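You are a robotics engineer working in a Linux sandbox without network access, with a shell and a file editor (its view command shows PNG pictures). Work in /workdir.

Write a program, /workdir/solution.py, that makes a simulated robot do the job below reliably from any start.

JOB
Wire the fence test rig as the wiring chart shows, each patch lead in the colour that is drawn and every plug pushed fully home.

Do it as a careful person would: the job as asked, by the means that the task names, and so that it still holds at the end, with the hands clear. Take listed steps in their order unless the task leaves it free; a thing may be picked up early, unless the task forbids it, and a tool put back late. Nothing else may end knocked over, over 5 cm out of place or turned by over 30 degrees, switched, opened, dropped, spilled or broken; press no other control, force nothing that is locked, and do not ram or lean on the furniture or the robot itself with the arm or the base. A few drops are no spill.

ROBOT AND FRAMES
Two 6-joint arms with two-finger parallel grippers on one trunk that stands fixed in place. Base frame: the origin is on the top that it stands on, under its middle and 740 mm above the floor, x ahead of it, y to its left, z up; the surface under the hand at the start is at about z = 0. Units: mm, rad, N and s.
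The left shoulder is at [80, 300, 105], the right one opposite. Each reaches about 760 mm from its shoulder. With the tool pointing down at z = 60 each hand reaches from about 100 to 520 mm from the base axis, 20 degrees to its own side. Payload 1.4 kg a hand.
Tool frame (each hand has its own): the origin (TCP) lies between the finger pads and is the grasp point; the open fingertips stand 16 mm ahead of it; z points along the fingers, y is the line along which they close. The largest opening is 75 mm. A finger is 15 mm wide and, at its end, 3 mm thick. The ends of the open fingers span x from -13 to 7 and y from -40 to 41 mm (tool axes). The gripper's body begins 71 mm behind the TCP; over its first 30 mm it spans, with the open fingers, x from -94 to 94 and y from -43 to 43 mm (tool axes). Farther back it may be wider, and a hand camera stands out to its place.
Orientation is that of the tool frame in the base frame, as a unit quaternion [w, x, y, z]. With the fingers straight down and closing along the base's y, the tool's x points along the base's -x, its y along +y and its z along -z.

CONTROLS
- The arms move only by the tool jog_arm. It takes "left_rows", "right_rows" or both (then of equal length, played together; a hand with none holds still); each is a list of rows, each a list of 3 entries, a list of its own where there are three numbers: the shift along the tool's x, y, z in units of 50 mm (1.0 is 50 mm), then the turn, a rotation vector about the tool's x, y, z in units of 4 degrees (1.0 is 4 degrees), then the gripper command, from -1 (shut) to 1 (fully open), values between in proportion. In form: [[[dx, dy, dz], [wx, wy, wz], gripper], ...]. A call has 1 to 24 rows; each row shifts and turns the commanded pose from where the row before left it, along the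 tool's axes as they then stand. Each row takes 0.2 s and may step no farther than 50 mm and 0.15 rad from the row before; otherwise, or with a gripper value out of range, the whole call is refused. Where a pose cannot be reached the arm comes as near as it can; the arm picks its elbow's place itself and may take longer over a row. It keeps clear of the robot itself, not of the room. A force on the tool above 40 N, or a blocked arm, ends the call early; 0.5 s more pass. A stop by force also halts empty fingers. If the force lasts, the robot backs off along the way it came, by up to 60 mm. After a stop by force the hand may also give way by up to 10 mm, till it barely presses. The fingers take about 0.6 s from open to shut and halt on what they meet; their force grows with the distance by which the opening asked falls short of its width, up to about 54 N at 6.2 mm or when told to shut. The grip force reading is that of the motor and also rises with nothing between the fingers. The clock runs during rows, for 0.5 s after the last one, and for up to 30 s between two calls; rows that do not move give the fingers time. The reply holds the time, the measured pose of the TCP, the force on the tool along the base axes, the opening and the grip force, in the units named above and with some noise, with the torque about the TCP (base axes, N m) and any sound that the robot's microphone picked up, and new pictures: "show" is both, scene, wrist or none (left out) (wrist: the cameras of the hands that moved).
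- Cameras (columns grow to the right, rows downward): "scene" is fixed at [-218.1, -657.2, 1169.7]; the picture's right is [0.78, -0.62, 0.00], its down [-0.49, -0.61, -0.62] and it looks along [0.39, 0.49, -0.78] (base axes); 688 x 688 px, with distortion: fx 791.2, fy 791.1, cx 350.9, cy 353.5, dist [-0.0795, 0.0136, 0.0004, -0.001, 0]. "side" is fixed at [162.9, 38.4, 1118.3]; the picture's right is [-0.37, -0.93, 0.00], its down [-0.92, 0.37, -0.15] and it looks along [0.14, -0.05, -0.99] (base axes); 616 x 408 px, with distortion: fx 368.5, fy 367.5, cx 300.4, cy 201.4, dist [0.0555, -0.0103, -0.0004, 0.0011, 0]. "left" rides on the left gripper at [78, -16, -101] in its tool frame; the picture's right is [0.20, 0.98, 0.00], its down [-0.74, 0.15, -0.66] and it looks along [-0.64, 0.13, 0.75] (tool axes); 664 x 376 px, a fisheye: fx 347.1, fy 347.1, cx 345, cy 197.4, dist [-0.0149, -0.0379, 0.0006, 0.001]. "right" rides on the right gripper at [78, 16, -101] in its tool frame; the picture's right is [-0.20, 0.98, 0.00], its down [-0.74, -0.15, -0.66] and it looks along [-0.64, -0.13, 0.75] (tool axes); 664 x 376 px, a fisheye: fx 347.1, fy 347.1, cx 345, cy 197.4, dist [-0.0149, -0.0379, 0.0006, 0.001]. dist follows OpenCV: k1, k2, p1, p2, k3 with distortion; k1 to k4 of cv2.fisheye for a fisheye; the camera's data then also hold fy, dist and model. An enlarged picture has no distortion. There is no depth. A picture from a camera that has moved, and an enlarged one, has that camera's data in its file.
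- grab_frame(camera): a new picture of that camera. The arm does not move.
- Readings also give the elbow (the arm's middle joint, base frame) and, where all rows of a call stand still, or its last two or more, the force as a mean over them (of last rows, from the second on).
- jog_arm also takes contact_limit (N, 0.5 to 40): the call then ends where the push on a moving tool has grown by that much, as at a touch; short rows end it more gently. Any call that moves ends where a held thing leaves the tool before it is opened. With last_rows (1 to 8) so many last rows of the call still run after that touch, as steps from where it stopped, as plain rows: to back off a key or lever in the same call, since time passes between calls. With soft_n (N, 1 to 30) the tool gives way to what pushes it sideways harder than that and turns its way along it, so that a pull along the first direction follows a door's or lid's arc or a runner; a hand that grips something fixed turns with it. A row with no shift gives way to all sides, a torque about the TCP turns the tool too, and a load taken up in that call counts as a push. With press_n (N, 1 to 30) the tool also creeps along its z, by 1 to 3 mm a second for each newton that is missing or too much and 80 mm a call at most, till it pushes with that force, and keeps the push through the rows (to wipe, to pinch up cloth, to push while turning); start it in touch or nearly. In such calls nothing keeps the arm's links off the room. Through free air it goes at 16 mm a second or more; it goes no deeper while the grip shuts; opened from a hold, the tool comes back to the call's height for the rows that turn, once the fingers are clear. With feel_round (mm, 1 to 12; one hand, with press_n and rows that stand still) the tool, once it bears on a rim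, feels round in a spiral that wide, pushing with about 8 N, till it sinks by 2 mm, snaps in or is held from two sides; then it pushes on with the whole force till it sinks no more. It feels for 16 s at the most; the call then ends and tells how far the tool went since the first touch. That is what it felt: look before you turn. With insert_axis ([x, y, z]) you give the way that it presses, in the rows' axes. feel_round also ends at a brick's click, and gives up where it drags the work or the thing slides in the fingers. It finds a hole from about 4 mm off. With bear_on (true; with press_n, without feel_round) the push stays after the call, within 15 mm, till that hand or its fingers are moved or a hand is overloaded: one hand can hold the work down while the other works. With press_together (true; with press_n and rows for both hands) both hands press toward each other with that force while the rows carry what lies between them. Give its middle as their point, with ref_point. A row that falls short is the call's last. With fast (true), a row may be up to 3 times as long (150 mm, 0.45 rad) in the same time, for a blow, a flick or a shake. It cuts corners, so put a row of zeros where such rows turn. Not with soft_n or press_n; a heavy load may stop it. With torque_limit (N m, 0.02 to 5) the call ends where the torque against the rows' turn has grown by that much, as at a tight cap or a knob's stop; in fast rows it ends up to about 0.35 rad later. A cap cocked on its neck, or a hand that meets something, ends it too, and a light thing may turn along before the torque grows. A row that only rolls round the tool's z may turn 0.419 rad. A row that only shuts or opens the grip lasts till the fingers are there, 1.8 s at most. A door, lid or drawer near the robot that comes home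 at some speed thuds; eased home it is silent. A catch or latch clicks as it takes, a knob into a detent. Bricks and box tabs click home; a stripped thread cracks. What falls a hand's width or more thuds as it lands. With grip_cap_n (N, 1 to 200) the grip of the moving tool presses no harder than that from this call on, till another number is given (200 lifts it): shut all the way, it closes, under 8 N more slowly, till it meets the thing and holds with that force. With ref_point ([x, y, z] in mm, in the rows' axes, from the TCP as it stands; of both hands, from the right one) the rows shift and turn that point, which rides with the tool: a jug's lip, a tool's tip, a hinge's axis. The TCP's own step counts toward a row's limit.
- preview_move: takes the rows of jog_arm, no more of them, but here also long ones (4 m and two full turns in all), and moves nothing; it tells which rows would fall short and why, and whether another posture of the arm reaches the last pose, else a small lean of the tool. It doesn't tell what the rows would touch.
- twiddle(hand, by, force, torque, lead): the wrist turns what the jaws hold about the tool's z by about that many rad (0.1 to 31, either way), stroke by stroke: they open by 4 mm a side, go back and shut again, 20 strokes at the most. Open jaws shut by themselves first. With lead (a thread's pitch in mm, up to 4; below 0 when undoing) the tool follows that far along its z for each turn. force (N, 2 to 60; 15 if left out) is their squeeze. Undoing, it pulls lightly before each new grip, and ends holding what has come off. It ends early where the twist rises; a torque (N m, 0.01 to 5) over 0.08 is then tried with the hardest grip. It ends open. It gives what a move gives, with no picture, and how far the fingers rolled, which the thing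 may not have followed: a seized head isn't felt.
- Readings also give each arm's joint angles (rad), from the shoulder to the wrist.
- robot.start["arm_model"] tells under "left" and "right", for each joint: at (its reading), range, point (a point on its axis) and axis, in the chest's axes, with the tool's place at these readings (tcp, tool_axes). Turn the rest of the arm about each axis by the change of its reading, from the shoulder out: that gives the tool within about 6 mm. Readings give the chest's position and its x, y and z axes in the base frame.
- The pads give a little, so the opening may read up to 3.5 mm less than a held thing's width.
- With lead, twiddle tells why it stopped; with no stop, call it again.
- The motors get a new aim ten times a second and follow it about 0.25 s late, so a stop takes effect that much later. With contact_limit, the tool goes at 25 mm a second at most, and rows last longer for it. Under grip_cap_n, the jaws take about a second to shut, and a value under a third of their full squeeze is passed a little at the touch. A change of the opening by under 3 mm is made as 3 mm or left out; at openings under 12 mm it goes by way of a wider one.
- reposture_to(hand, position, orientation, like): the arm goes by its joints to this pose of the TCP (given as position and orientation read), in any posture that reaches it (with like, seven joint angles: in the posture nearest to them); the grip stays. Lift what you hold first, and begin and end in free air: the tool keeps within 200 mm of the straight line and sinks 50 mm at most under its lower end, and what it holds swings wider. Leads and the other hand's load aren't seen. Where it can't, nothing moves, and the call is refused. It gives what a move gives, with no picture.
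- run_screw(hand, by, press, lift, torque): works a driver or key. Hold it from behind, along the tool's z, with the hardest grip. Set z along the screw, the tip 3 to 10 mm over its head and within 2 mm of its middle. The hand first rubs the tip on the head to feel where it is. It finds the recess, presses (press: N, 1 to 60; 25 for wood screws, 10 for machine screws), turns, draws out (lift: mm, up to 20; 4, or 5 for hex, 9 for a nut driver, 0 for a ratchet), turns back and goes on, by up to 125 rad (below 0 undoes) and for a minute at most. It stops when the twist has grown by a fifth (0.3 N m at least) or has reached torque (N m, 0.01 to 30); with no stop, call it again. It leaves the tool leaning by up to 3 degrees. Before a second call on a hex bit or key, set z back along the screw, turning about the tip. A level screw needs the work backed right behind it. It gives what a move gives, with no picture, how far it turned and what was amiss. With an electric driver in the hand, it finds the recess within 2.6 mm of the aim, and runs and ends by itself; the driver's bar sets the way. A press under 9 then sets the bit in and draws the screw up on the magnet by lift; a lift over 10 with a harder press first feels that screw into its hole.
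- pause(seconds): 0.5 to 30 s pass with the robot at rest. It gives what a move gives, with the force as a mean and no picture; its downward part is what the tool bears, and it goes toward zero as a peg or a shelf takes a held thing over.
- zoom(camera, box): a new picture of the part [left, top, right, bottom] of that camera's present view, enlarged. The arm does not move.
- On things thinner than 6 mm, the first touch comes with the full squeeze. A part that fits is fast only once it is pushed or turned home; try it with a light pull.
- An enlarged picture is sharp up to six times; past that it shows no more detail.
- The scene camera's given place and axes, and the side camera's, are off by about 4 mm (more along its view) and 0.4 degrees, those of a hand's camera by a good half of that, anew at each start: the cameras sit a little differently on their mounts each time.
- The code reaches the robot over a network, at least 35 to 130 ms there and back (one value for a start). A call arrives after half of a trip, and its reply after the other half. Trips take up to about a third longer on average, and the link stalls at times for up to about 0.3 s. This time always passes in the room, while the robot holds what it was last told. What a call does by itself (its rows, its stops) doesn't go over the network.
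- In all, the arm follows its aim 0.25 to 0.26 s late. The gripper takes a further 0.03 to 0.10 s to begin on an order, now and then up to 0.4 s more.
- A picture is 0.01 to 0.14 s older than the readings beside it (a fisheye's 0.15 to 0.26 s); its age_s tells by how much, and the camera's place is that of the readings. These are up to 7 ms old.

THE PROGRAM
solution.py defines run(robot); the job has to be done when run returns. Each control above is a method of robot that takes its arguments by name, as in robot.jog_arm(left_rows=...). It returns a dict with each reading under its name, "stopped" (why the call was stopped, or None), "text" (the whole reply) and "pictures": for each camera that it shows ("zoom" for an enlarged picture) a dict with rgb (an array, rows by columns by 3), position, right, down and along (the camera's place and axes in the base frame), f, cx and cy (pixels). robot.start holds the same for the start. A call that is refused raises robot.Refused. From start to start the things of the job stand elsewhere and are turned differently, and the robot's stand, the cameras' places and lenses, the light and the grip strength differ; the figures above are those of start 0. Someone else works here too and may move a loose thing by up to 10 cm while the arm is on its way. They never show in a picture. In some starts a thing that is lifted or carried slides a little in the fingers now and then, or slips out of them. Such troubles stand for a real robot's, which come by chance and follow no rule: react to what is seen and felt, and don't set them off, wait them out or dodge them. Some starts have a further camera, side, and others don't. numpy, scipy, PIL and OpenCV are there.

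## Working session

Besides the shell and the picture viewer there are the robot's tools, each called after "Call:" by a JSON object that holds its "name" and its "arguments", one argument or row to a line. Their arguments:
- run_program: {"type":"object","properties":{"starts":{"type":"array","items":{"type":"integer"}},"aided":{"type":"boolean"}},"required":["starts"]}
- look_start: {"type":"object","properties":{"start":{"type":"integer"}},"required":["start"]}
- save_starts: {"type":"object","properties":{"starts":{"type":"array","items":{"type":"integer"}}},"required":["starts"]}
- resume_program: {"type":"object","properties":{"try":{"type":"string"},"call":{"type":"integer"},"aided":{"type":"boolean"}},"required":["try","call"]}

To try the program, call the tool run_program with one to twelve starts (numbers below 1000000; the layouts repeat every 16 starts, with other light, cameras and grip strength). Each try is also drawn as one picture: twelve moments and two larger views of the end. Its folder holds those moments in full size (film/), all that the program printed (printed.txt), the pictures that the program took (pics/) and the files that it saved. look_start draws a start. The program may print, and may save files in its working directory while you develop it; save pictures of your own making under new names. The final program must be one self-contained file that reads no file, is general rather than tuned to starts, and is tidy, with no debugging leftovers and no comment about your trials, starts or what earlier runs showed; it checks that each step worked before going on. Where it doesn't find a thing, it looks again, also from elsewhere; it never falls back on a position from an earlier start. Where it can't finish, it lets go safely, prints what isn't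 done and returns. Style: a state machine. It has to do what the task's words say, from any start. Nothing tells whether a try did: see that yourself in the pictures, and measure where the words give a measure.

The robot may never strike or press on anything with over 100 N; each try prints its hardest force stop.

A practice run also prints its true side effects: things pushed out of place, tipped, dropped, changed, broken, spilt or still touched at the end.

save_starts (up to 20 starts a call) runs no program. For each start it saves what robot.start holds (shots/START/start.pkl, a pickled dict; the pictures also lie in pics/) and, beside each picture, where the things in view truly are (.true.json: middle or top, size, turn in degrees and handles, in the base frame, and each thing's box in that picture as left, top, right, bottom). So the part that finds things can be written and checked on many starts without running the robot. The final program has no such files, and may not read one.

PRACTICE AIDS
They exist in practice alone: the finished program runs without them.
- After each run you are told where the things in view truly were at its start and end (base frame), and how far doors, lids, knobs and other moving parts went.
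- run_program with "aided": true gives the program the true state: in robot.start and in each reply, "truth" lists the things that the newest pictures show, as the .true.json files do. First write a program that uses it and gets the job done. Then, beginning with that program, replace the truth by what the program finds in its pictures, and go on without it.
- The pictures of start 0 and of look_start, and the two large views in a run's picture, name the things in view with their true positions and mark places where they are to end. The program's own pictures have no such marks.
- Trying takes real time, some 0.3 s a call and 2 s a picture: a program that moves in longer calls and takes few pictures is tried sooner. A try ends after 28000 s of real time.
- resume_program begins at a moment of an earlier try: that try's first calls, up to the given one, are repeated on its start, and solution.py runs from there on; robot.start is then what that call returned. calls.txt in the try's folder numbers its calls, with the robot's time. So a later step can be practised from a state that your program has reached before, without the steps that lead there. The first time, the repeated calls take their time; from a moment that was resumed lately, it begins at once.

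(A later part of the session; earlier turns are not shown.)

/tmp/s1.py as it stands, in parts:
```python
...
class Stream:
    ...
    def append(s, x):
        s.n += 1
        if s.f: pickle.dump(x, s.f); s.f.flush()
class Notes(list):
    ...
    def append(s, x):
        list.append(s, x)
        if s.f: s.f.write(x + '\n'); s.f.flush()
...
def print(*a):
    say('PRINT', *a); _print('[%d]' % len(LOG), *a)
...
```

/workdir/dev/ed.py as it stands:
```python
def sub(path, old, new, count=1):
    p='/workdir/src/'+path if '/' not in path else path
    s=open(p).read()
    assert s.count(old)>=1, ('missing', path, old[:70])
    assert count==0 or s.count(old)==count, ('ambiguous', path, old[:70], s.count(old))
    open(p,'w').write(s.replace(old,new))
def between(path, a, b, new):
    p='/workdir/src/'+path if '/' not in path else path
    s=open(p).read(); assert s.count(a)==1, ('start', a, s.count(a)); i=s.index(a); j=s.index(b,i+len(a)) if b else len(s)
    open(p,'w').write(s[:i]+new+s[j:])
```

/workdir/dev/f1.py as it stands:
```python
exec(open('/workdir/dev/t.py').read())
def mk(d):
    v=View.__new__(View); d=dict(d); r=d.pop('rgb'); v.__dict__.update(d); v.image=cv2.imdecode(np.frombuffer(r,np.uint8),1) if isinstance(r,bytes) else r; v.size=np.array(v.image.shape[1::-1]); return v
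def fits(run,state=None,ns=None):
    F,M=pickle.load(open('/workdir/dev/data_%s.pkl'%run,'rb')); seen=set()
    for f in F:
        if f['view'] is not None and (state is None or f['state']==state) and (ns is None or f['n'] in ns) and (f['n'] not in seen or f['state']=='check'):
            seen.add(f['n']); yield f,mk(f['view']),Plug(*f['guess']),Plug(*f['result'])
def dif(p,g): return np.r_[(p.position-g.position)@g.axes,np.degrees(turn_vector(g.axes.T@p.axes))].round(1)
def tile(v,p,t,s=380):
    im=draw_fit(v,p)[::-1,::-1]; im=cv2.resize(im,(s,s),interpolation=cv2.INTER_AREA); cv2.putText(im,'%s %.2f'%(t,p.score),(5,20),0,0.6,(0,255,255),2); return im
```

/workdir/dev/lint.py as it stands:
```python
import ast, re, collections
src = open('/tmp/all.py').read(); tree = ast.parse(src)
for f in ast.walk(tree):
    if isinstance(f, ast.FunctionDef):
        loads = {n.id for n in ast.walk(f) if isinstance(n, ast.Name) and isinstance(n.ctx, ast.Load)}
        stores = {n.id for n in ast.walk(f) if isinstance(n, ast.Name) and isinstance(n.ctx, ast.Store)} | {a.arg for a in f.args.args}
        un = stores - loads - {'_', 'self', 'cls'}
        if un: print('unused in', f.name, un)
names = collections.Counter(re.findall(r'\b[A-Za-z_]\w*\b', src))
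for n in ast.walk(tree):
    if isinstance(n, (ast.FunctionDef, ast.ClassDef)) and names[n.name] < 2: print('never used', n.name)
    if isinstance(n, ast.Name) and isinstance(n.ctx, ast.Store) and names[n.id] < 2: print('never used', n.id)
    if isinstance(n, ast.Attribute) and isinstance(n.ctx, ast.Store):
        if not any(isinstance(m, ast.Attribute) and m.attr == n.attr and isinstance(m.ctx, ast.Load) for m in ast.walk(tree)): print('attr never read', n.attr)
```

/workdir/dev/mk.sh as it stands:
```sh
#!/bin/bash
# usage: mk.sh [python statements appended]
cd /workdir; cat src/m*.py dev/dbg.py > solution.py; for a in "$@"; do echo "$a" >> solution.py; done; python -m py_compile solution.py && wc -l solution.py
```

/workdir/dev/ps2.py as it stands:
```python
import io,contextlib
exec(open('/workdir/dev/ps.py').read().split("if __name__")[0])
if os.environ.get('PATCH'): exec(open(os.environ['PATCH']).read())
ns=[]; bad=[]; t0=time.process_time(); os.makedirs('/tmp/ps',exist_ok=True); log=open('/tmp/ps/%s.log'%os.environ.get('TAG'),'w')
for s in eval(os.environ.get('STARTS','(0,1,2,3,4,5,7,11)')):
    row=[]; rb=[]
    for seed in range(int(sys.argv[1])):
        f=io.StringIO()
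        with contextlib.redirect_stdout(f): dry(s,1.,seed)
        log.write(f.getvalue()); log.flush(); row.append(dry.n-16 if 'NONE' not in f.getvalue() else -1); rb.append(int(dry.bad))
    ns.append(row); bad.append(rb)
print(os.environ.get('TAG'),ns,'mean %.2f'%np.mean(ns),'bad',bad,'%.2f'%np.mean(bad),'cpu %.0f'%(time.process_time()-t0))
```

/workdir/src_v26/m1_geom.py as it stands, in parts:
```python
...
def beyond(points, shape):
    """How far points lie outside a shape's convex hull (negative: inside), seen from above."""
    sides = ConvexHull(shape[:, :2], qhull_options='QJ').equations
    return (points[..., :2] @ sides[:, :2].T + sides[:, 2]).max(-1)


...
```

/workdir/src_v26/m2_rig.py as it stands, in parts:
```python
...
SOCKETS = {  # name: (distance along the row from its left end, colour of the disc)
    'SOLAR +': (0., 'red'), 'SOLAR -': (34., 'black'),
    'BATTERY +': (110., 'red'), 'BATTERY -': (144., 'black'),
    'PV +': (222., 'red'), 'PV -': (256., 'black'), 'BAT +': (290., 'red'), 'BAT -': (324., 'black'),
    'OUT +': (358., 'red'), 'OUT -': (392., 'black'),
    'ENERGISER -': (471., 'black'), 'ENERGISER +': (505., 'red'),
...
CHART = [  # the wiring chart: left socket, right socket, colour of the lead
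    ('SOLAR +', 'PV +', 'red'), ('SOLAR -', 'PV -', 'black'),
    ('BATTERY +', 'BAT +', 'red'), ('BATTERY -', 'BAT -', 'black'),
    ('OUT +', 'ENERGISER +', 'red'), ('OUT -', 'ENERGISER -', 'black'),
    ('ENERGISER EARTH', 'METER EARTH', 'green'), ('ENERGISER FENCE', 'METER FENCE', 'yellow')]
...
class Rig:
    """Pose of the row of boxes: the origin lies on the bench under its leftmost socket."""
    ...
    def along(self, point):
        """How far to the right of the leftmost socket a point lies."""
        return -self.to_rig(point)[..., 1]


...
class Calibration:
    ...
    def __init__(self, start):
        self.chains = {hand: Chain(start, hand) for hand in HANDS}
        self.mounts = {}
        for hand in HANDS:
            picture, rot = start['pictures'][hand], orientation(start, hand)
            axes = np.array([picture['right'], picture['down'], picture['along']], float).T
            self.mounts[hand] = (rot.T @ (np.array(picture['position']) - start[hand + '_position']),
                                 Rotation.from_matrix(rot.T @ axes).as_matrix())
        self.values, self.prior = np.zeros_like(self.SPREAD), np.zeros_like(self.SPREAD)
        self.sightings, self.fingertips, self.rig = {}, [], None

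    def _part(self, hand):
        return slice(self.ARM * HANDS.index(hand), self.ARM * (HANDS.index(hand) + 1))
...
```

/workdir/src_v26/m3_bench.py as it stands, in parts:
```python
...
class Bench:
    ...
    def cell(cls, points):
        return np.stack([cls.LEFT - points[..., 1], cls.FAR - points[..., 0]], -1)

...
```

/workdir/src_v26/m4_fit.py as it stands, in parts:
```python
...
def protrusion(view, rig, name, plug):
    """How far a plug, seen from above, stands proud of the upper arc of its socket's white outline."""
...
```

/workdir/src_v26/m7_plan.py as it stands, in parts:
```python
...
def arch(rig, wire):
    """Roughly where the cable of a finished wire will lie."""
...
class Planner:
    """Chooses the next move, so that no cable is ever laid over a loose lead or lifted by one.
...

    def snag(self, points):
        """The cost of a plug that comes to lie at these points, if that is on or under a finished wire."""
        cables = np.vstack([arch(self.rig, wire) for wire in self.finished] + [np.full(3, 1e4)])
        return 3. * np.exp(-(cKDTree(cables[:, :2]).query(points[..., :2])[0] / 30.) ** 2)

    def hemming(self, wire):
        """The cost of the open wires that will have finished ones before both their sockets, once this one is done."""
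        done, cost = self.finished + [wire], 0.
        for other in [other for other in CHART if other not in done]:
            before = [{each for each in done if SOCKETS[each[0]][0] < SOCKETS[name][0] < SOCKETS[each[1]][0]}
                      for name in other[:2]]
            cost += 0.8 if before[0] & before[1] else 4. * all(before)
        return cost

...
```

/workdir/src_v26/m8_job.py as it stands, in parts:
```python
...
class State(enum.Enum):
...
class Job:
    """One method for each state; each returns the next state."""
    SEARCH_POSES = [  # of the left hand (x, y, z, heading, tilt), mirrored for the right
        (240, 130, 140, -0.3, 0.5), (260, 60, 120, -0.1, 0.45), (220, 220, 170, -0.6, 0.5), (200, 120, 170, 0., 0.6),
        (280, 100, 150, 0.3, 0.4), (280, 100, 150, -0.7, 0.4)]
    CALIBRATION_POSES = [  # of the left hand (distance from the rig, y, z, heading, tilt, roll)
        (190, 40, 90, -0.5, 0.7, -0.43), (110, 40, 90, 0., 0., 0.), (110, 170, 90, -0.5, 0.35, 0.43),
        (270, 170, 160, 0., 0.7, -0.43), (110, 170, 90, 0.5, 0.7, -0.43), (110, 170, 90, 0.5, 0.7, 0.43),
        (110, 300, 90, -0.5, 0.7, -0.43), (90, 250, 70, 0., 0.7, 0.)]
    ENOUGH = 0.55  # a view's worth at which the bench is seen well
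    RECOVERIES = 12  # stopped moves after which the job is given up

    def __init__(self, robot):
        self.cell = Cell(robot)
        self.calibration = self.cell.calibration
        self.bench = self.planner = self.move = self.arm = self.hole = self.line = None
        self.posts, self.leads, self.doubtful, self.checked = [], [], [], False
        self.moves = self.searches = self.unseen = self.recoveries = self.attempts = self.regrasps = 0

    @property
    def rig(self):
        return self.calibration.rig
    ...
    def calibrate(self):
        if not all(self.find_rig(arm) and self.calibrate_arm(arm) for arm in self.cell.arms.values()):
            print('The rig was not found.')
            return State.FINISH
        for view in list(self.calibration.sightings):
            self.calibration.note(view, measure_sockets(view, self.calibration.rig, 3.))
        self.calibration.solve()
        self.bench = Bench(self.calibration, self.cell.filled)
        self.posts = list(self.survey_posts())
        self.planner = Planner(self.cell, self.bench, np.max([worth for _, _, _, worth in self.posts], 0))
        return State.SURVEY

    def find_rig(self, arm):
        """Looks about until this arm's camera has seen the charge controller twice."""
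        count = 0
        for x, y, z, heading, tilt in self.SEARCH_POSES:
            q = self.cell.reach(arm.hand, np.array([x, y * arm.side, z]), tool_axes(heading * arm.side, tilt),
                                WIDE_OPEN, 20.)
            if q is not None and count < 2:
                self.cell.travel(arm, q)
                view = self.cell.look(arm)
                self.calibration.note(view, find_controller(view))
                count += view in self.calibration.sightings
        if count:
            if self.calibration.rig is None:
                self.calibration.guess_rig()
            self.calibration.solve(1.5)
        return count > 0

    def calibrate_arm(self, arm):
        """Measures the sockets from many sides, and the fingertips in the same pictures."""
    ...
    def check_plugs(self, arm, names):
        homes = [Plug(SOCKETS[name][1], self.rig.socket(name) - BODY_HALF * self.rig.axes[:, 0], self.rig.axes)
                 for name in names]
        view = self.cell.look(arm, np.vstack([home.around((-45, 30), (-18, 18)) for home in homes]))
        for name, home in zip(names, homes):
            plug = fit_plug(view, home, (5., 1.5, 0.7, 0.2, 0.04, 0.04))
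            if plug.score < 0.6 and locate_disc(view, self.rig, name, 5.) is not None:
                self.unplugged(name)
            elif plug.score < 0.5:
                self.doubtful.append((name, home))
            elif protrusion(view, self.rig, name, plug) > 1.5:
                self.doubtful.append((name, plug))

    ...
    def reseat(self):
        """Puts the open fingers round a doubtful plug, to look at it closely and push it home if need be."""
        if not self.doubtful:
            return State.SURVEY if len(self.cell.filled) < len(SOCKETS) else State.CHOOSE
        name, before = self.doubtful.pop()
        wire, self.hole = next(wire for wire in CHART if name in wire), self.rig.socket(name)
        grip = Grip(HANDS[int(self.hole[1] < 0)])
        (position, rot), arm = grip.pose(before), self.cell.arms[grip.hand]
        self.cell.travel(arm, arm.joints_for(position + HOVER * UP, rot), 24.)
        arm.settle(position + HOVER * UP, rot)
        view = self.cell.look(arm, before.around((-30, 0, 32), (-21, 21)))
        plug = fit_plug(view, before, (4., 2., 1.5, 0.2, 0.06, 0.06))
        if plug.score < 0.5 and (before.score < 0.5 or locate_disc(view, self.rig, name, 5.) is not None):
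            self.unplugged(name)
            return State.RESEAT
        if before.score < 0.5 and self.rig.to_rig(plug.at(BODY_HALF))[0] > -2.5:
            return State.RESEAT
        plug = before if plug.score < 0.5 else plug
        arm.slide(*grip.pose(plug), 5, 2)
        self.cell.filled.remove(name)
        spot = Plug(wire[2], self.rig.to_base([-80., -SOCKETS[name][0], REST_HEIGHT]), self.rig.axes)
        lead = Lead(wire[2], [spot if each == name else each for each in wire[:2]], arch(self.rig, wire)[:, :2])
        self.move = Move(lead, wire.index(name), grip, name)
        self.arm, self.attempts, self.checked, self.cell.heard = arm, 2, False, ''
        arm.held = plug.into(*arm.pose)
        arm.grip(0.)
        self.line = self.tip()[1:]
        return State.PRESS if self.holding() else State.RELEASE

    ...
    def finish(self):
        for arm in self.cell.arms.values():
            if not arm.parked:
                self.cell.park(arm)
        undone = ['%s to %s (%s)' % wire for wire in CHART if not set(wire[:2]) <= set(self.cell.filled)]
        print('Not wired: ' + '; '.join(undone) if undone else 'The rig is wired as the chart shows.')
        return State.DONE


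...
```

```bash
cat /tmp/ps/old.log | cut -c1-420 | head -30; cat /tmp/c55.txt; ps aux | grep python | head
```

```text
start 0 covers {'K384': {'R287': 21}, 'G692': {'R578': 21}}
   26 moves cpu 38: [K163 r u800 d130 h0] R84>W1 [R578 r u820 d-150 h0] [G692 r u80 d210 h52] Y477>W8 [R287 l u-160 d-170 h0] K384>W6 [R578 r u307 d134 h0] R578>W5 [K163 r u320 d210 h52] [G692 r u736 d134 h0] G692>W7 [K-78 l u120 d86 h0 !55] K-78>W2!32,66 [R287 l u125 d86 h0 !56] R287>W3!70,46 [K163 r u309 d158 h-23] K163>W4
start 0 covers {'K384': {'R287': 21}, 'G692': {'R578': 21}}
   27 moves cpu 40: [K163 r u800 d130 h0] R84>W1 [R578 r u820 d-130 h0] [G692 r u80 d210 h52] Y477>W8 [R287 l u-160 d-170 h0] K384>W6 [R578 r u307 d134 h0] R578>W5 [K163 r u320 d210 h52] [G692 r u736 d134 h0] G692>W7 [K-78 l u95 d86 h0 !55] K-78>W2!50,43 [K163 l u-100 d110 h0] [R287 l u250 d158 h23] R287>W3 [K163 l u309 d158 h-23] K163>W4
start 0 covers {'K384': {'R287': 21}, 'G692': {'R578': 21}}
   26 moves cpu 37: [K163 r u800 d130 h0] R84>W1 [R578 r u820 d-130 h0] [G692 r u80 d210 h52] Y477>W8 [R287 l u-160 d-170 h0] K384>W6 [R578 r u307 d134 h0] R578>W5 [K163 r u320 d210 h52] [G692 r u736 d134 h0] G692>W7 [K-78 l u120 d86 h0 !55] K-78>W2!53,61 [R287 l u125 d86 h0 !56] R287>W3!45,45 [K163 r u309 d158 h-23] K163>W4
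start 1 covers {}
   24 moves cpu 40: [Y459 r u820 d170 h0] K395>W6 R280>W5 K166>W4 R79>W3 [R590 r u160 d250 h52] G699>W7 [Y459 r u737 d182 h0] Y459>W8 [R590 r u320 d250 h52] [K-25 l u70 d158 h23] [K-25 l u70 d158 h23] K-25>W2 [R590 r u340 d210 h26] [R590 r u161 d206 h23] R590>W1
start 1 covers {}
   23 moves cpu 37: [Y459 r u820 d170 h0] K395>W6 R280>W5 K166>W4 R79>W3 [R590 r u160 d250 h52] G699>W7 [Y459 r u737 d182 h0] Y459>W8 [R590 r u320 d250 h52] [K-25 l u70 d158 h23] K-25>W2 [R590 r u340 d210 h26] [R590 l u161 d206 h23] R590>W1!-9,-42
start 1 covers {}
   24 moves cpu 38: [Y459 r u820 d170 h0] K395>W6 R280>W5 K166>W4 R79>W3 [R590 r u160 d250 h52] G699>W7 [Y459 r u737 d182 h0] Y459>W8 [R590 r u320 d250 h52] [K-25 l u70 d158 h23] K-25>W2 [R590 r u340 d210 h26] [R590 r u161 d206 h23] [R590 l u161 d206 h23] R590>W1!-70,14
start 2 covers {'K386': {'R272': 16}, 'K166': {'R89': 18}}
   25 moves cpu 43: [R592 r u820 d-90 h-0] Y495>W8 G722>W7 [R272 l u-140 d150 h-0] K386>W6 [R89 r u280 d250 h52] K166>W4 [R89 r u75 d110 h23] R89>W3 [K-31 l u95 d182 h-0] [K-31 l u70 d158 h-23] K-31>W2 [R272 l u111 d206 h23] [R272 l u36 d158 h-23] R272>W1 [R592 r u407 d230 h-23] R592>W5
start 2 covers {'K386': {'R272': 16}, 'K166': {'R89': 18}}
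   24 moves cpu 44: [R592 r u820 d-90 h-0] Y495>W8 G722>W7 [R272 l u-140 d150 h-0] K386>W6 [R89 r u280 d250 h52] K166>W4 [R89 r u75 d110 h23] R89>W3 [K-31 l u95 d182 h-0] [K-31 l u70 d158 h-23] K-31>W2 [R272 l u111 d206 h23] R272>W1 [R592 r u407 d230 h-23] R592>W5
start 2 covers {'K386': {'R272': 16}, 'K166': {'R89': 18}}
   25 moves cpu 44: [R592 r u820 d-90 h-0] Y495>W8 G722>W7 [R272 l u-140 d150 h-0] K386>W6 [R89 r u280 d250 h52] K166>W4 [R89 r u75 d110 h23] R89>W3 [K-31 l u95 d182 h-0] [K-31 l u70 d158 h-23] K-31>W2 [R272 l u111 d206 h23] [R272 l u36 d158 h-23] R272>W1 [R592 r u407 d230 h-23] R592>W5
start 3 covers {'R299': {'K306': 23}, 'K306': {'R299': 7}, 'Y490': {'R518': 4}}
   27 moves cpu 53: [K-83 l u-120 d150 h0] [K180 r u800 d-30 h0] R83>W1 [R518 l u420 d190 h0] [G680 r u780 d270 h-77] Y490>W8 R518>W5 [K180 r u406 d230 h23] K180>W6 [G680 r u736 d134 h0] G680>W7 [K306 r u380 d270 h52] [R299 r u760 d170 h0] [K-83 l u195 d182 h23] K-83>W2 [R299 r u225 d206 h23] R299>W3 [K306 r u259 d206 h-23] K306>W4
start 3 covers {'R299': {'K306': 23}, 'K306': {'R299': 7}, 'Y490': {'R518': 4}}
   27 moves cpu 54: [K-83 l u-120 d150 h0] [K180 r u800 d-30 h0] R83>W1 [R518 l u420 d190 h0] [G680 r u780 d270 h-77] Y490>W8 R518>W5 [K180 r u406 d230 h23] K180>W6 [G680 r u736 d134 h0] G680>W7 [K306 r u380 d270 h52] [R299 r u760 d170 h0] [K-83 l u195 d182 h23] K-83>W2 [R299 r u225 d206 h23] R299>W3 [K306 r u259 d206 h-23] K306>W4
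start 3 covers {'R299': {'K306': 23}, 'K306': {'R299': 7}, 'Y490': {'R518': 4}}
   27 moves cpu 53: [K-83 l u-120 d150 h0] [K180 r u800 d-30 h0] R83>W1 [R518 l u420 d190 h0] [G680 r u780 d270 h-77] Y490>W8 R518>W5 [K180 r u406 d230 h23] K180>W6 [G680 r u736 d134 h0] G680>W7 [K306 r u380 d270 h52] [R299 r u760 d170 h0] [K-83 l u195 d182 h23] K-83>W2 [R299 r u225 d206 h23] R299>W3 [K306 r u259 d206 h-23] K306>W4!-1,-71
start 4 covers {'K370': {'Y468': 17}}
   20 moves cpu 33: [Y468 r u780 d170 h0] K370>W6 [R265 l u-140 d10 h0] K178>W4 R93>W3 R591>W5 G683>W7 Y468>W8 [K-12 l u45 d110 h23] K-12>W2 [R265 l u36 d158 h-23] R265>W1!30,-58
start 4 covers {'K370': {'Y468': 17}}
   20 moves cpu 34: [Y468 r u780 d170 h0] K370>W6 [R265 l u-140 d10 h0] K178>W4 R93>W3 R591>W5 G683>W7 Y468>W8 [K-12 l u45 d110 h23] K-12>W2 [R265 l u36 d158 h-23] R265>W1
start 4 covers {'K370': {'Y468': 17}}
   20 moves cpu 33: [Y468 r u780 d170 h0] K370>W6 [R265 l u-140 d10 h0] K178>W4 R93>W3 R591>W5 G683>W7 Y468>W8 [K-12 l u45 d110 h23] K-12>W2 [R265 l u36 d158 h-23] R265>W1!-1,-57
026_start55 82 32 238 s 542 MB
[547] Got no clean hold of a red plug
[611] relay: the left arm was stopped
[611] Lost hold of a red plug
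[832] The rig is wired as the chart shows.
agent    22748  0.0  0.0   4320  2668 ?        S    18:03   0:00 grep python
```

```bash
cd /workdir; export OMP_NUM_THREADS=1; cat > /tmp/p1.py <<'E'
exec(open('/workdir/dev/f1.py').read())
for run in ['026_start55','024_start45','022_start16','022_start19','022_start22','022_start24','022_start27','022_start30','022_start31']:
    out=[]
    for f,v,g,p in fits(run,'check'):
        rig=Rig(*f['rig']); name=min(SOCKETS,key=lambda n:abs(SOCKETS[n][0]-rig.along(g.position)))
        out.append('%.1f'%protrusion(v,rig,name,p)+('' if p.score>0.7 else '(%.2f)'%p.score))
    print(run,' '.join(out))
E
python /tmp/p1.py
```

```text
026_start55 -0.4 1.2 -0.4 -0.1 0.2 -0.0 -0.2 -0.2 -0.6 -0.1 -0.0 -0.2 -0.5 -0.4 -0.7 -0.3
024_start45 -0.3 0.2 -0.3 -0.0 -0.6 -0.1 -0.4 -0.4 -0.7 -0.2 -0.2 -0.7 -0.1 -0.7 -0.2 -0.2
022_start16 -0.0 -0.0 0.1 -0.1 -0.3 -0.2 -0.1 -0.3 -0.4 0.1 -0.2 0.0 -0.3 -0.5 -0.2 0.3
022_start19 0.2 -0.0 -0.3 0.2 -0.6 -0.1 -0.4 -0.1 -0.5 -0.7 -0.5 -0.5 -0.1 -0.8 -0.4 -0.8
022_start22 -0.2 -0.7 -0.6 -0.2 -0.8 -0.6 -0.3 -0.4 -0.5 -0.5 -0.4 -0.5 -0.2 -0.8 -0.2 -0.2
022_start24 -0.1 -0.3 -0.4 -0.0 -0.3 -0.3 -0.5 -0.2 -0.4 -0.3 -0.3 -0.8 -0.5 -0.4 0.2 -0.3
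022_start27 0.1(0.58) 0.0 -0.3 -0.3 -0.5 -0.6 -0.5 -0.4 -0.5 -0.7 -0.3 -0.5 -0.2 -0.9 -0.7 -0.5
022_start30 -0.0 -0.1 -0.3 -0.2(0.69) -0.6(0.66) -0.3 -0.4 -0.5 -0.3 -0.2 -0.2 -0.3 -0.6 -0.4 4.5 -0.3
022_start31 -0.3 -0.1 -0.4 -0.1 -0.5 -0.1 -0.1 -0.5 -0.8 -0.5 -0.3 -0.4 -0.5 -0.7 -0.5 -0.3
```

```bash
cd /workdir; export OMP_NUM_THREADS=1; grep -A1 "^start [57]\|^start 11" /tmp/ps/old.log | cut -c1-420; cat > /tmp/patch1.py <<'E'
def _snag(self, points):
    gaps = [np.maximum(beyond(points, arch(self.rig, wire)), 0.) for wire in self.finished]
    return 3. * np.exp(-(np.min(gaps + [np.full(points.shape[:-1], 1e4)], 0) / 30.) ** 2)
Planner.snag=_snag
E
STARTS="(0,7,4)" PATCH=/tmp/patch1.py TAG=new timeout 570 python dev/ps2.py 3; cut -c1-420 /tmp/ps/new.log | grep -v ^start
```

```text
start 5 covers {}
   23 moves cpu 42: [Y489 r u780 d150 h0] K393>W6 R297>W5 [R101 l u-140 d170 h0] K198>W4 [R583 r u125 d182 h-23] G665>W7 Y489>W8 [R583 l u125 d182 h-23] R583>W3!-78,45 [K-43 l u95 d182 h-23] K-43>W2 [R101 l u111 d206 h23] [R101 l u36 d158 h-23] R101>W1!31,-63
start 5 covers {}
   22 moves cpu 35: [Y489 r u780 d150 h0] K393>W6 R297>W5 [R101 l u-140 d170 h0] K198>W4 [R583 r u125 d182 h-23] R583>W3 G665>W7 [Y489 r u687 d206 h23] Y489>W8 [K-43 l u95 d182 h-23] K-43>W2 [R101 l u111 d206 h23] R101>W1!-6,-58
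start 5 covers {}
   22 moves cpu 36: [Y489 r u780 d150 h0] K393>W6 R297>W5 [R101 l u-140 d170 h0] K198>W4 [R583 r u125 d182 h-23] R583>W3 G665>W7 [Y489 r u687 d206 h23] Y489>W8 [K-43 l u95 d182 h-23] K-43>W2 [R101 l u111 d206 h23] R101>W1
start 7 covers {'R597': {'Y489': 6}, 'K189': {'R87': 24}, 'Y489': {'R597': 5}}
   25 moves cpu 31: [Y489 r u820 d-70 h0] K393>W6 R296>W5 [R597 l u-100 d130 h0] G702>W7 Y489>W8 [R87 l u520 d250 h-77] [K189 l u300 d130 h-26] K81>W2 [R597 l u136 d86 h0 !55] R597>W1!57,67 [K189 l u-80 d130 h0] [R87 l u250 d158 h23] [R87 l u275 d134 h23] R87>W3 [K189 l u284 d134 h-23 !4] K189>W4!13,-37
start 7 covers {'R597': {'Y489': 6}, 'K189': {'R87': 24}, 'Y489': {'R597': 5}}
   24 moves cpu 32: [Y489 r u820 d-70 h0] K393>W6 R296>W5 [R597 l u-100 d130 h0] G702>W7 Y489>W8 [R87 l u520 d250 h-77] [K189 l u300 d130 h-26] K81>W2 [R597 l u136 d86 h0 !55] R597>W1!37,58 [K189 l u-80 d130 h0] [R87 l u250 d158 h23] R87>W3!-4,-57 [K189 l u284 d134 h-23 !4] K189>W4!1,-10
start 7 covers {'R597': {'Y489': 6}, 'K189': {'R87': 24}, 'Y489': {'R597': 5}}
   25 moves cpu 33: [Y489 r u820 d-70 h0] K393>W6 R296>W5 [R597 l u-100 d130 h0] G702>W7 [Y489 r u736 d110 h23] Y489>W8!-1,-78 [R87 l u520 d250 h-77] [K189 l u300 d130 h-26] K81>W2 [R597 l u136 d86 h-23 !59] R597>W1!68,47 [K189 l u-80 d130 h0] [R87 l u250 d158 h23] R87>W3!-59,65 [K189 l u284 d134 h-23 !4] K189>W4!-57,73
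start 11 covers {'R92': {'K181': 4}, 'R603': {'Y528': 21}, 'K-14': {'R92': 31}, 'K181': {'R92': 15}}
   21 moves cpu 34: [Y528 r u800 d-30 h0] K394>W6 R294>W5 [R92 l u-140 d110 h0] K181>W4 [R603 r u260 d210 h26] R603>W3 G696>W7 Y528>W8 [K-14 l u45 d110 h23] K-14>W2 [R92 l u36 d158 h0] R92>W1
new [[11, 12, 12], [8, 8, 9], [4, 4, 4]] mean 8.00 bad [[0, 0, 0], [3, 4, 4], [1, 0, 1]] 1.44 cpu 426
   27 moves cpu 38: [K163 r u800 d130 h0] R84>W1 [R578 r u820 d-150 h0] [G692 r u80 d210 h52] Y477>W8 [R287 l u-160 d-170 h0] K384>W6 [R578 r u307 d134 h0] R578>W5 [K163 r u320 d210 h52] [G692 r u736 d134 h0] G692>W7 [K-78 l u220 d158 h0] K-78>W2 [K163 r u780 d130 h0] [R287 l u250 d158 h23] R287>W3 [K163 r u309 d158 h-23] K163>W4
   28 moves cpu 38: [K163 r u800 d130 h0] R84>W1 [R578 r u820 d-130 h0] [G692 r u80 d210 h52] Y477>W8 [R287 l u-160 d-170 h0] K384>W6 [R578 r u307 d134 h0] R578>W5 [K163 r u320 d210 h52] [G692 r u736 d134 h0] G692>W7 [K163 r u780 d130 h0] [K-78 l u220 d158 h23] [K-78 l u220 d158 h23] K-78>W2 [R287 l u250 d158 h23] R287>W3 [K163 r u309 d158 h-23] K163>W4
   28 moves cpu 38: [K163 r u800 d130 h0] R84>W1 [R578 r u820 d-130 h0] [G692 r u80 d210 h52] Y477>W8 [R287 l u-160 d-170 h0] K384>W6 [R578 r u307 d134 h0] R578>W5 [K163 r u320 d210 h52] [G692 r u736 d134 h0] G692>W7 [K-78 l u220 d158 h-23] K-78>W2 [K163 r u780 d130 h0] [R287 l u250 d158 h23] [R287 l u275 d158 h-23] R287>W3 [K163 r u309 d158 h-23] K163>W4
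   24 moves cpu 33: [Y489 r u820 d-70 h0] K393>W6 R296>W5 [R597 l u-100 d130 h0] G702>W7 Y489>W8 [R87 l u520 d250 h-77] [K189 l u300 d130 h-26] K81>W2 [K189 l u-140 d-150 h0] [R87 l u250 d158 h23] R87>W3 [K189 l u284 d134 h-23 !4] K189>W4!-26,26 [R597 l u11 d110 h0] R597>W1!26,-62
   24 moves cpu 37: [Y489 r u820 d-70 h0] K393>W6 R296>W5 [R597 l u-100 d130 h0] G702>W7 Y489>W8 [R87 l u520 d250 h-77] [K189 l u300 d130 h-26] K81>W2 [K189 l u-160 d-130 h0] [R87 l u250 d158 h23] R87>W3!52,-39 [K189 l u284 d134 h-23 !4] K189>W4!-2,-24 [R597 l u11 d110 h0] R597>W1!10,-59
   25 moves cpu 58: [Y489 r u820 d-70 h0] K393>W6 R296>W5 [R597 l u-100 d130 h0] G702>W7 [Y489 r u736 d110 h23] Y489>W8!-1,-78 [R87 l u520 d250 h-77] [K189 l u300 d130 h-26] K81>W2 [K189 r u780 d90 h0] [R87 l u250 d158 h23] R87>W3 [K189 r u284 d134 h-23 !4] K189>W4!-3,-41 [R597 l u11 d110 h0] R597>W1!-7,-72
   20 moves cpu 57: [Y468 r u780 d170 h0] K370>W6 [R265 l u-140 d10 h0] K178>W4 R93>W3 R591>W5 G683>W7 Y468>W8 [K-12 l u45 d110 h23] K-12>W2 [R265 l u36 d158 h-23] R265>W1!30,-58
   20 moves cpu 60: [Y468 r u780 d170 h0] K370>W6 [R265 l u-140 d10 h0] K178>W4 R93>W3 R591>W5 G683>W7 Y468>W8 [K-12 l u45 d110 h23] K-12>W2 [R265 l u36 d158 h-23] R265>W1
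   20 moves cpu 54: [Y468 r u780 d170 h0] K370>W6 [R265 l u-140 d10 h0] K178>W4 R93>W3 R591>W5 G683>W7 Y468>W8 [K-12 l u45 d110 h23] K-12>W2 [R265 l u36 d158 h-23] R265>W1!-1,-57
```

```bash
cd /workdir; export OMP_NUM_THREADS=1; cat /tmp/bash_jobs.1000/7bfc08a7f66c/stdout | head -2; python - <<'E'
exec(open('/workdir/dev/ed.py').read())
between('m7_plan.py','    def snag(self, points):','    def hemming(','''    def snag(self, points):
        """The cost of a plug that comes to lie at these points, if that is in or near a finished wire's arch."""
        gaps = [beyond(points, arch(self.rig, wire)) for wire in self.finished] + [np.full(points.shape[:-1], 1e4)]
        return 3. * np.exp(-(np.maximum(np.min(gaps, 0), 0.) / 30.) ** 2)

''')
between('m8_job.py','    SEARCH_POSES = [','    CALIBRATION_POSES','''    SEARCH_POSES = [  # of the left hand (x, y, z, heading, tilt), mirrored for the right
        (270, 100, 140, -0.3, 0.9), (270, 40, 170, -0.6, 0.75), (240, 100, 170, 0., 0.75), (270, 40, 140, -0.3, 0.9),
        (270, 100, 170, -0.3, 0.75), (240, 40, 170, 0., 0.75), (270, 160, 140, -0.3, 0.9), (240, 40, 200, -0.6, 0.75),
        (300, 40, 140, 0., 0.75), (200, 120, 170, 0., 0.6), (240, 130, 140, -0.3, 0.5), (220, 220, 170, -0.6, 0.5)]
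''')
sub('m8_job.py','''        if not all(self.find_rig(arm) and self.calibrate_arm(arm) for arm in self.cell.arms.values()):
            print('The rig was not found.')
            return State.FINISH
''','''        self.calibration.reset()
        if not all(self.find_rig(arm) and self.calibrate_arm(arm) for arm in self.cell.arms.values()):
            print('The rig was not made out.')
            self.recoveries += 1
            return State.RECOVER
''')
sub('m8_job.py','for x, y, z, heading, tilt in self.SEARCH_POSES:','for x, y, z, heading, tilt in np.roll(self.SEARCH_POSES, -4 * self.recoveries, 0):')
sub('m2_rig.py','''                                 Rotation.from_matrix(rot.T @ axes).as_matrix())
        self.values,''','''                                 Rotation.from_matrix(rot.T @ axes).as_matrix())
        self.reset()

    def reset(self):
        self.values,''')
sub('m8_job.py','protrusion(view, self.rig, name, plug) > 1.5:','protrusion(view, self.rig, name, plug) > self.PROUD:')
sub('m8_job.py','''    RECOVERIES = 12  # stopped moves after which the job is given up
''','''    RECOVERIES = 12  # stopped moves after which the job is given up
    PROUD = 0.6  # a gap between plug and socket that calls for another push
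    RESEATS = 3  # of one plug, at the most
''')
sub('m8_job.py','self.posts, self.leads, self.doubtful, self.checked = [], [], [], False','self.posts, self.leads, self.doubtful, self.doubted, self.checked = [], [], [], [], False')
sub('m8_job.py','''        name, before = self.doubtful.pop()
''','''        name, before = self.doubtful.pop()
        self.doubted.append(name)
        if self.doubted.count(name) > self.RESEATS:
            return State.RESEAT
''')
sub('m8_job.py','''        undone = ['%s to %s (%s)' % wire for wire in CHART if not set(wire[:2]) <= set(self.cell.filled)]
        print('Not wired: ' +''','''        home = {name for name in self.cell.filled if self.doubted.count(name) <= self.RESEATS}
        undone = ['%s to %s (%s)' % wire for wire in CHART if not set(wire[:2]) <= home]
        print('Not wired, or not fully home: ' +''')
E
sed -n '/def finish/,/^def run/p' src/m8_job.py; cat dev/mkstate.py; grep -n "check\|CHECK" runs/026_start55/notes.txt | tail; sed -n '812,820p' runs/026_start55/calls.txt | cut -c1-120
```

```text
old [[10, 11, 10], [8, 7, 8], [9, 8, 9], [11, 11, 11], [4, 4, 4], [7, 6, 6], [9, 8, 9], [5, 6, 6]] mean 7.79 bad [[4, 2, 4], [0, 1, 1], [0, 0, 0], [0, 0, 1], [1, 0, 1], [2, 1, 0], [4, 5, 6], [0, 1, 0]] 1.42 cpu 993
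026_start55 82 32 238 s 542 MB
    def finish(self):
        for arm in self.cell.arms.values():
            if not arm.parked:
                self.cell.park(arm)
        home = {name for name in self.cell.filled if self.doubted.count(name) <= self.RESEATS}
        undone = ['%s to %s (%s)' % wire for wire in CHART if not set(wire[:2]) <= home]
        print('Not wired, or not fully home: ' + '; '.join(undone) if undone else 'The rig is wired as the chart shows.')
        return State.DONE


def run(robot):
import sys; sys.path.insert(0,'/workdir/dev')
exec(open('/workdir/dev/rp.py').read())
run_,n_=sys.argv[1],int(sys.argv[2]); job=replay(run_,n_,sys.argv[3] if len(sys.argv)>3 else None)
pickle.dump(dict(start=job.cell.robot.start,values=job.calibration.values,filled=list(job.cell.filled),posts=job.posts,
  arms={h:(a.aim,a.friction,a.lean,a.opening,a.parked) for h,a in job.cell.arms.items()}),open('/workdir/dev/state_%s_%d.pkl'%(run_,n_),'wb'))
sys.stderr.write(str(job.cell.filled)+str([(a.aim-a.joints).round(3) for a in job.cell.arms.values()])+'\n')
630:[814] choose -> CHECK t=1968 cpu=0.0 calls=0 
647:[831] check -> RESEAT t=1997 cpu=5.1 calls=17 
812 1966.8 s jog_arm
813 1966.9 s zoom
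814 1968.4 s jog_arm
815 1973.0 s jog_arm
816 1973.1 s zoom
817 1975.7 s jog_arm
818 1975.9 s zoom
819 1978.2 s jog_arm
820 1978.3 s zoom
```

```bash
cd /workdir; export OMP_NUM_THREADS=1; python - <<'E'
exec(open('/workdir/dev/ed.py').read())
sub('m8_job.py',"'Not wired, or not fully home: '","'Not fully wired: '")
E
python dev/mkstate.py 026_start55 814 2>&1 | tail -1 | cut -c1-300; bash dev/mk.sh "RESUME=('026_start55_814','CHECK')"
```

```text
[611] Lost hold of a red plug
2491 solution.py
```

Call:
{"name": "resume_program", "arguments": {
  "try": "026_start55",
  "call": 814
}}

```text
start 55: the program ran to its end; ended at 2081 s after 57 calls; force stops 2, the hardest at 40 N; side effects: none; picture: runs/027_start55/film.png
truly, at the start (base frame, mm): red patch lead middle [190.0, 301.0, 4.0]; red plug middle [286.0, 351.0, 7.0], turned -76.0 degrees; red plug middle [302.0, 306.0, 8.0], turned -78.0 degrees; black patch lead middle [294.0, 377.0, 3.0]; black plug middle [383.0, 356.0, 7.0], turned -90.0 degrees; black plug middle [383.0, 306.0, 7.0], turned -90.0 degrees; red patch lead middle [254.0, 128.0, 3.0]; red plug middle [364.0, 141.0, 7.0], turned -96.0 degrees; red plug middle [358.0, 92.0, 7.0], turned -96.0 degrees; black patch lead middle [184.0, 270.0, 4.0]; black plug middle [310.0, 249.0, 7.0], turned -108.0 degrees; black plug middle [245.0, 193.0, 8.0], turned -117.0 degrees; red patch lead middle [211.0, -146.0, 4.0]; red plug middle [319.0, -162.0, 8.0], turned -109.0 degrees; red plug middle [302.0, -210.0, 7.0], turned -114.0 degrees; black patch lead middle [265.0, 39.0, 3.0]
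truly, at the end (base frame, mm): red patch lead middle [326.0, 304.0, 23.0]; red plug middle [413.0, 190.0, 34.0], turned 90.0 degrees; red plug middle [414.0, 412.0, 35.0], turned 90.0 degrees; black patch lead middle [358.0, 268.0, 36.0]; black plug middle [414.0, 378.0, 35.0], turned -90.0 degrees; black plug middle [413.0, 156.0, 35.0], turned -91.0 degrees; red patch lead middle [312.0, -22.0, 18.0]; red plug middle [414.0, 54.0, 35.0], turned -90.0 degrees; red plug middle [414.0, -93.0, 35.0], turned -90.0 degrees; black patch lead middle [315.0, 175.0, 26.0]; black plug middle [414.0, 88.0, 35.0], turned 90.0 degrees; black plug middle [414.0, 268.0, 35.0], turned 90.0 degrees; red patch lead middle [315.0, 212.0, 22.0]; red plug middle [414.0, 302.0, 35.0], turned -90.0 degrees; red plug middle [414.0, 122.0, 35.0], turned -90.0 degrees; black patch lead middle [308.0, -17.0, 19.0]
[57] The rig is wired as the chart shows.
```

```bash
cd /workdir; grep -v "fit 0\|fit 1" runs/027_start55/notes.txt | cut -c1-170 | tail -40; sed -i 's/^wrapf(globals(), .crossed.*/&\nwrapf(globals(), "protrusion", lambda r, v, rig, n, p: say("  proud %s %.2f" % (n, r)))/' dev/dbg.py
```

```text
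[17] check -> RESEAT t=2004 cpu=6.5 calls=17 
[21]   settle err [-2.8  0.6 -2.1] fric [4.4 7.2 9.9 6.9 7.2 7. ]
[23]   slide err [-0.5 -0.2 -0.6] [-0.3 -0.1 -0.2] tipz 29.4
[24]   grip 0.0 13.5 54.3
[24] reseat -> PRESS t=2018 cpu=0.5 calls=7 
[25]   push (12.0, np.float64(28.0), 4) [16.4  1.6  1.8] None
[26]   push (12.0, np.float64(32.0), 4) [16.6  1.3  1.8] None
[27] STOP stopped in row 10 (left hand): the arm was blocked; the commanded pose is now the measured one []
[27]   push (12.0, np.float64(36.0), 4) [15.2 -0.4  1.9] None
[28] heard pop
[28]   push (5.0, 0.0, 2) [-0.1  0.8  4.4] None
[28] press -> AIM t=2030 cpu=0.1 calls=4 
[29]   slide err [ 6.1 -1.8  0.1] [-0.  -1.7 -0.6] tipz 28.6
[31]   settle err [ 7.1 -2.6  2. ] fric [ 3.2  8.4 11.1  8.1  5.2  5.6]
[32]   ring [-0.  -0.3  0.9]
[32] aim -> SEEK t=2035 cpu=0.5 calls=4 tip [-1.9 -3.2  1.9]
[35]   push (10.0, 10.0, 2) [13.6 -1.4  1.5] [-9.83, -0.9, -2.24]
[35] seek -> PRESS t=2044 cpu=0.1 calls=3 tip [13.6 -1.4  1.5]
[36] heard snap
[36]   push (12.0, np.float64(30.0), 4) [17.4  1.   0.3] None
[36] press -> RELEASE t=2047 cpu=0.0 calls=1 
[37]   grip 24.0 23.5 0.0
[39]   slide err [0.4 0.1 0.8] [ 0.1  0.  -0.1] tipz 60.3
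[39] release -> CHOOSE t=2050 cpu=0.5 calls=3 
[39] choose -> CHECK t=2050 cpu=0.0 calls=0 
[56] check -> RESEAT t=2077 cpu=5.5 calls=17 
[56] reseat -> CHOOSE t=2077 cpu=0.0 calls=0 
[56] choose -> FINISH t=2077 cpu=0.0 calls=0 
[57] PRINT The rig is wired as the chart shows.
[57]    left [ 0.3  0.4 -0.5  2.7  0.5 -2.7] [ 0.2 -0.   0.3] [2.7 2.5 0.8] [ 0.2  0.  -0. ] [-3.]
[57]    right [ 0.7  0.9 -0.6  2.8  0.6 -1.7] [-0.  -0.1  0.3] [-1.4  0.2  1.5] [ 0.3  0.2 -0.1] [-3.3]
[57] finish -> DONE t=2081 cpu=0.1 calls=1 [415.1 412.9  -0.1] tips 0 posts 131 sightings []
[57] real 179 s, cpu 21 s, 177 MB
```

```bash
cd /workdir; cp -r src src_v28; bash dev/mk.sh; cat src/m*.py > /tmp/all.py; python dev/lint.py /tmp/all.py; awk 'length>120' /tmp/all.py | wc -l
```

```text
2491 solution.py
never used survey
never used inspect
never used grasp
never used seek
never used press
never used release
never used check
never used reseat
never used relay
never used lay_down
never used tug
never used recover
0
```

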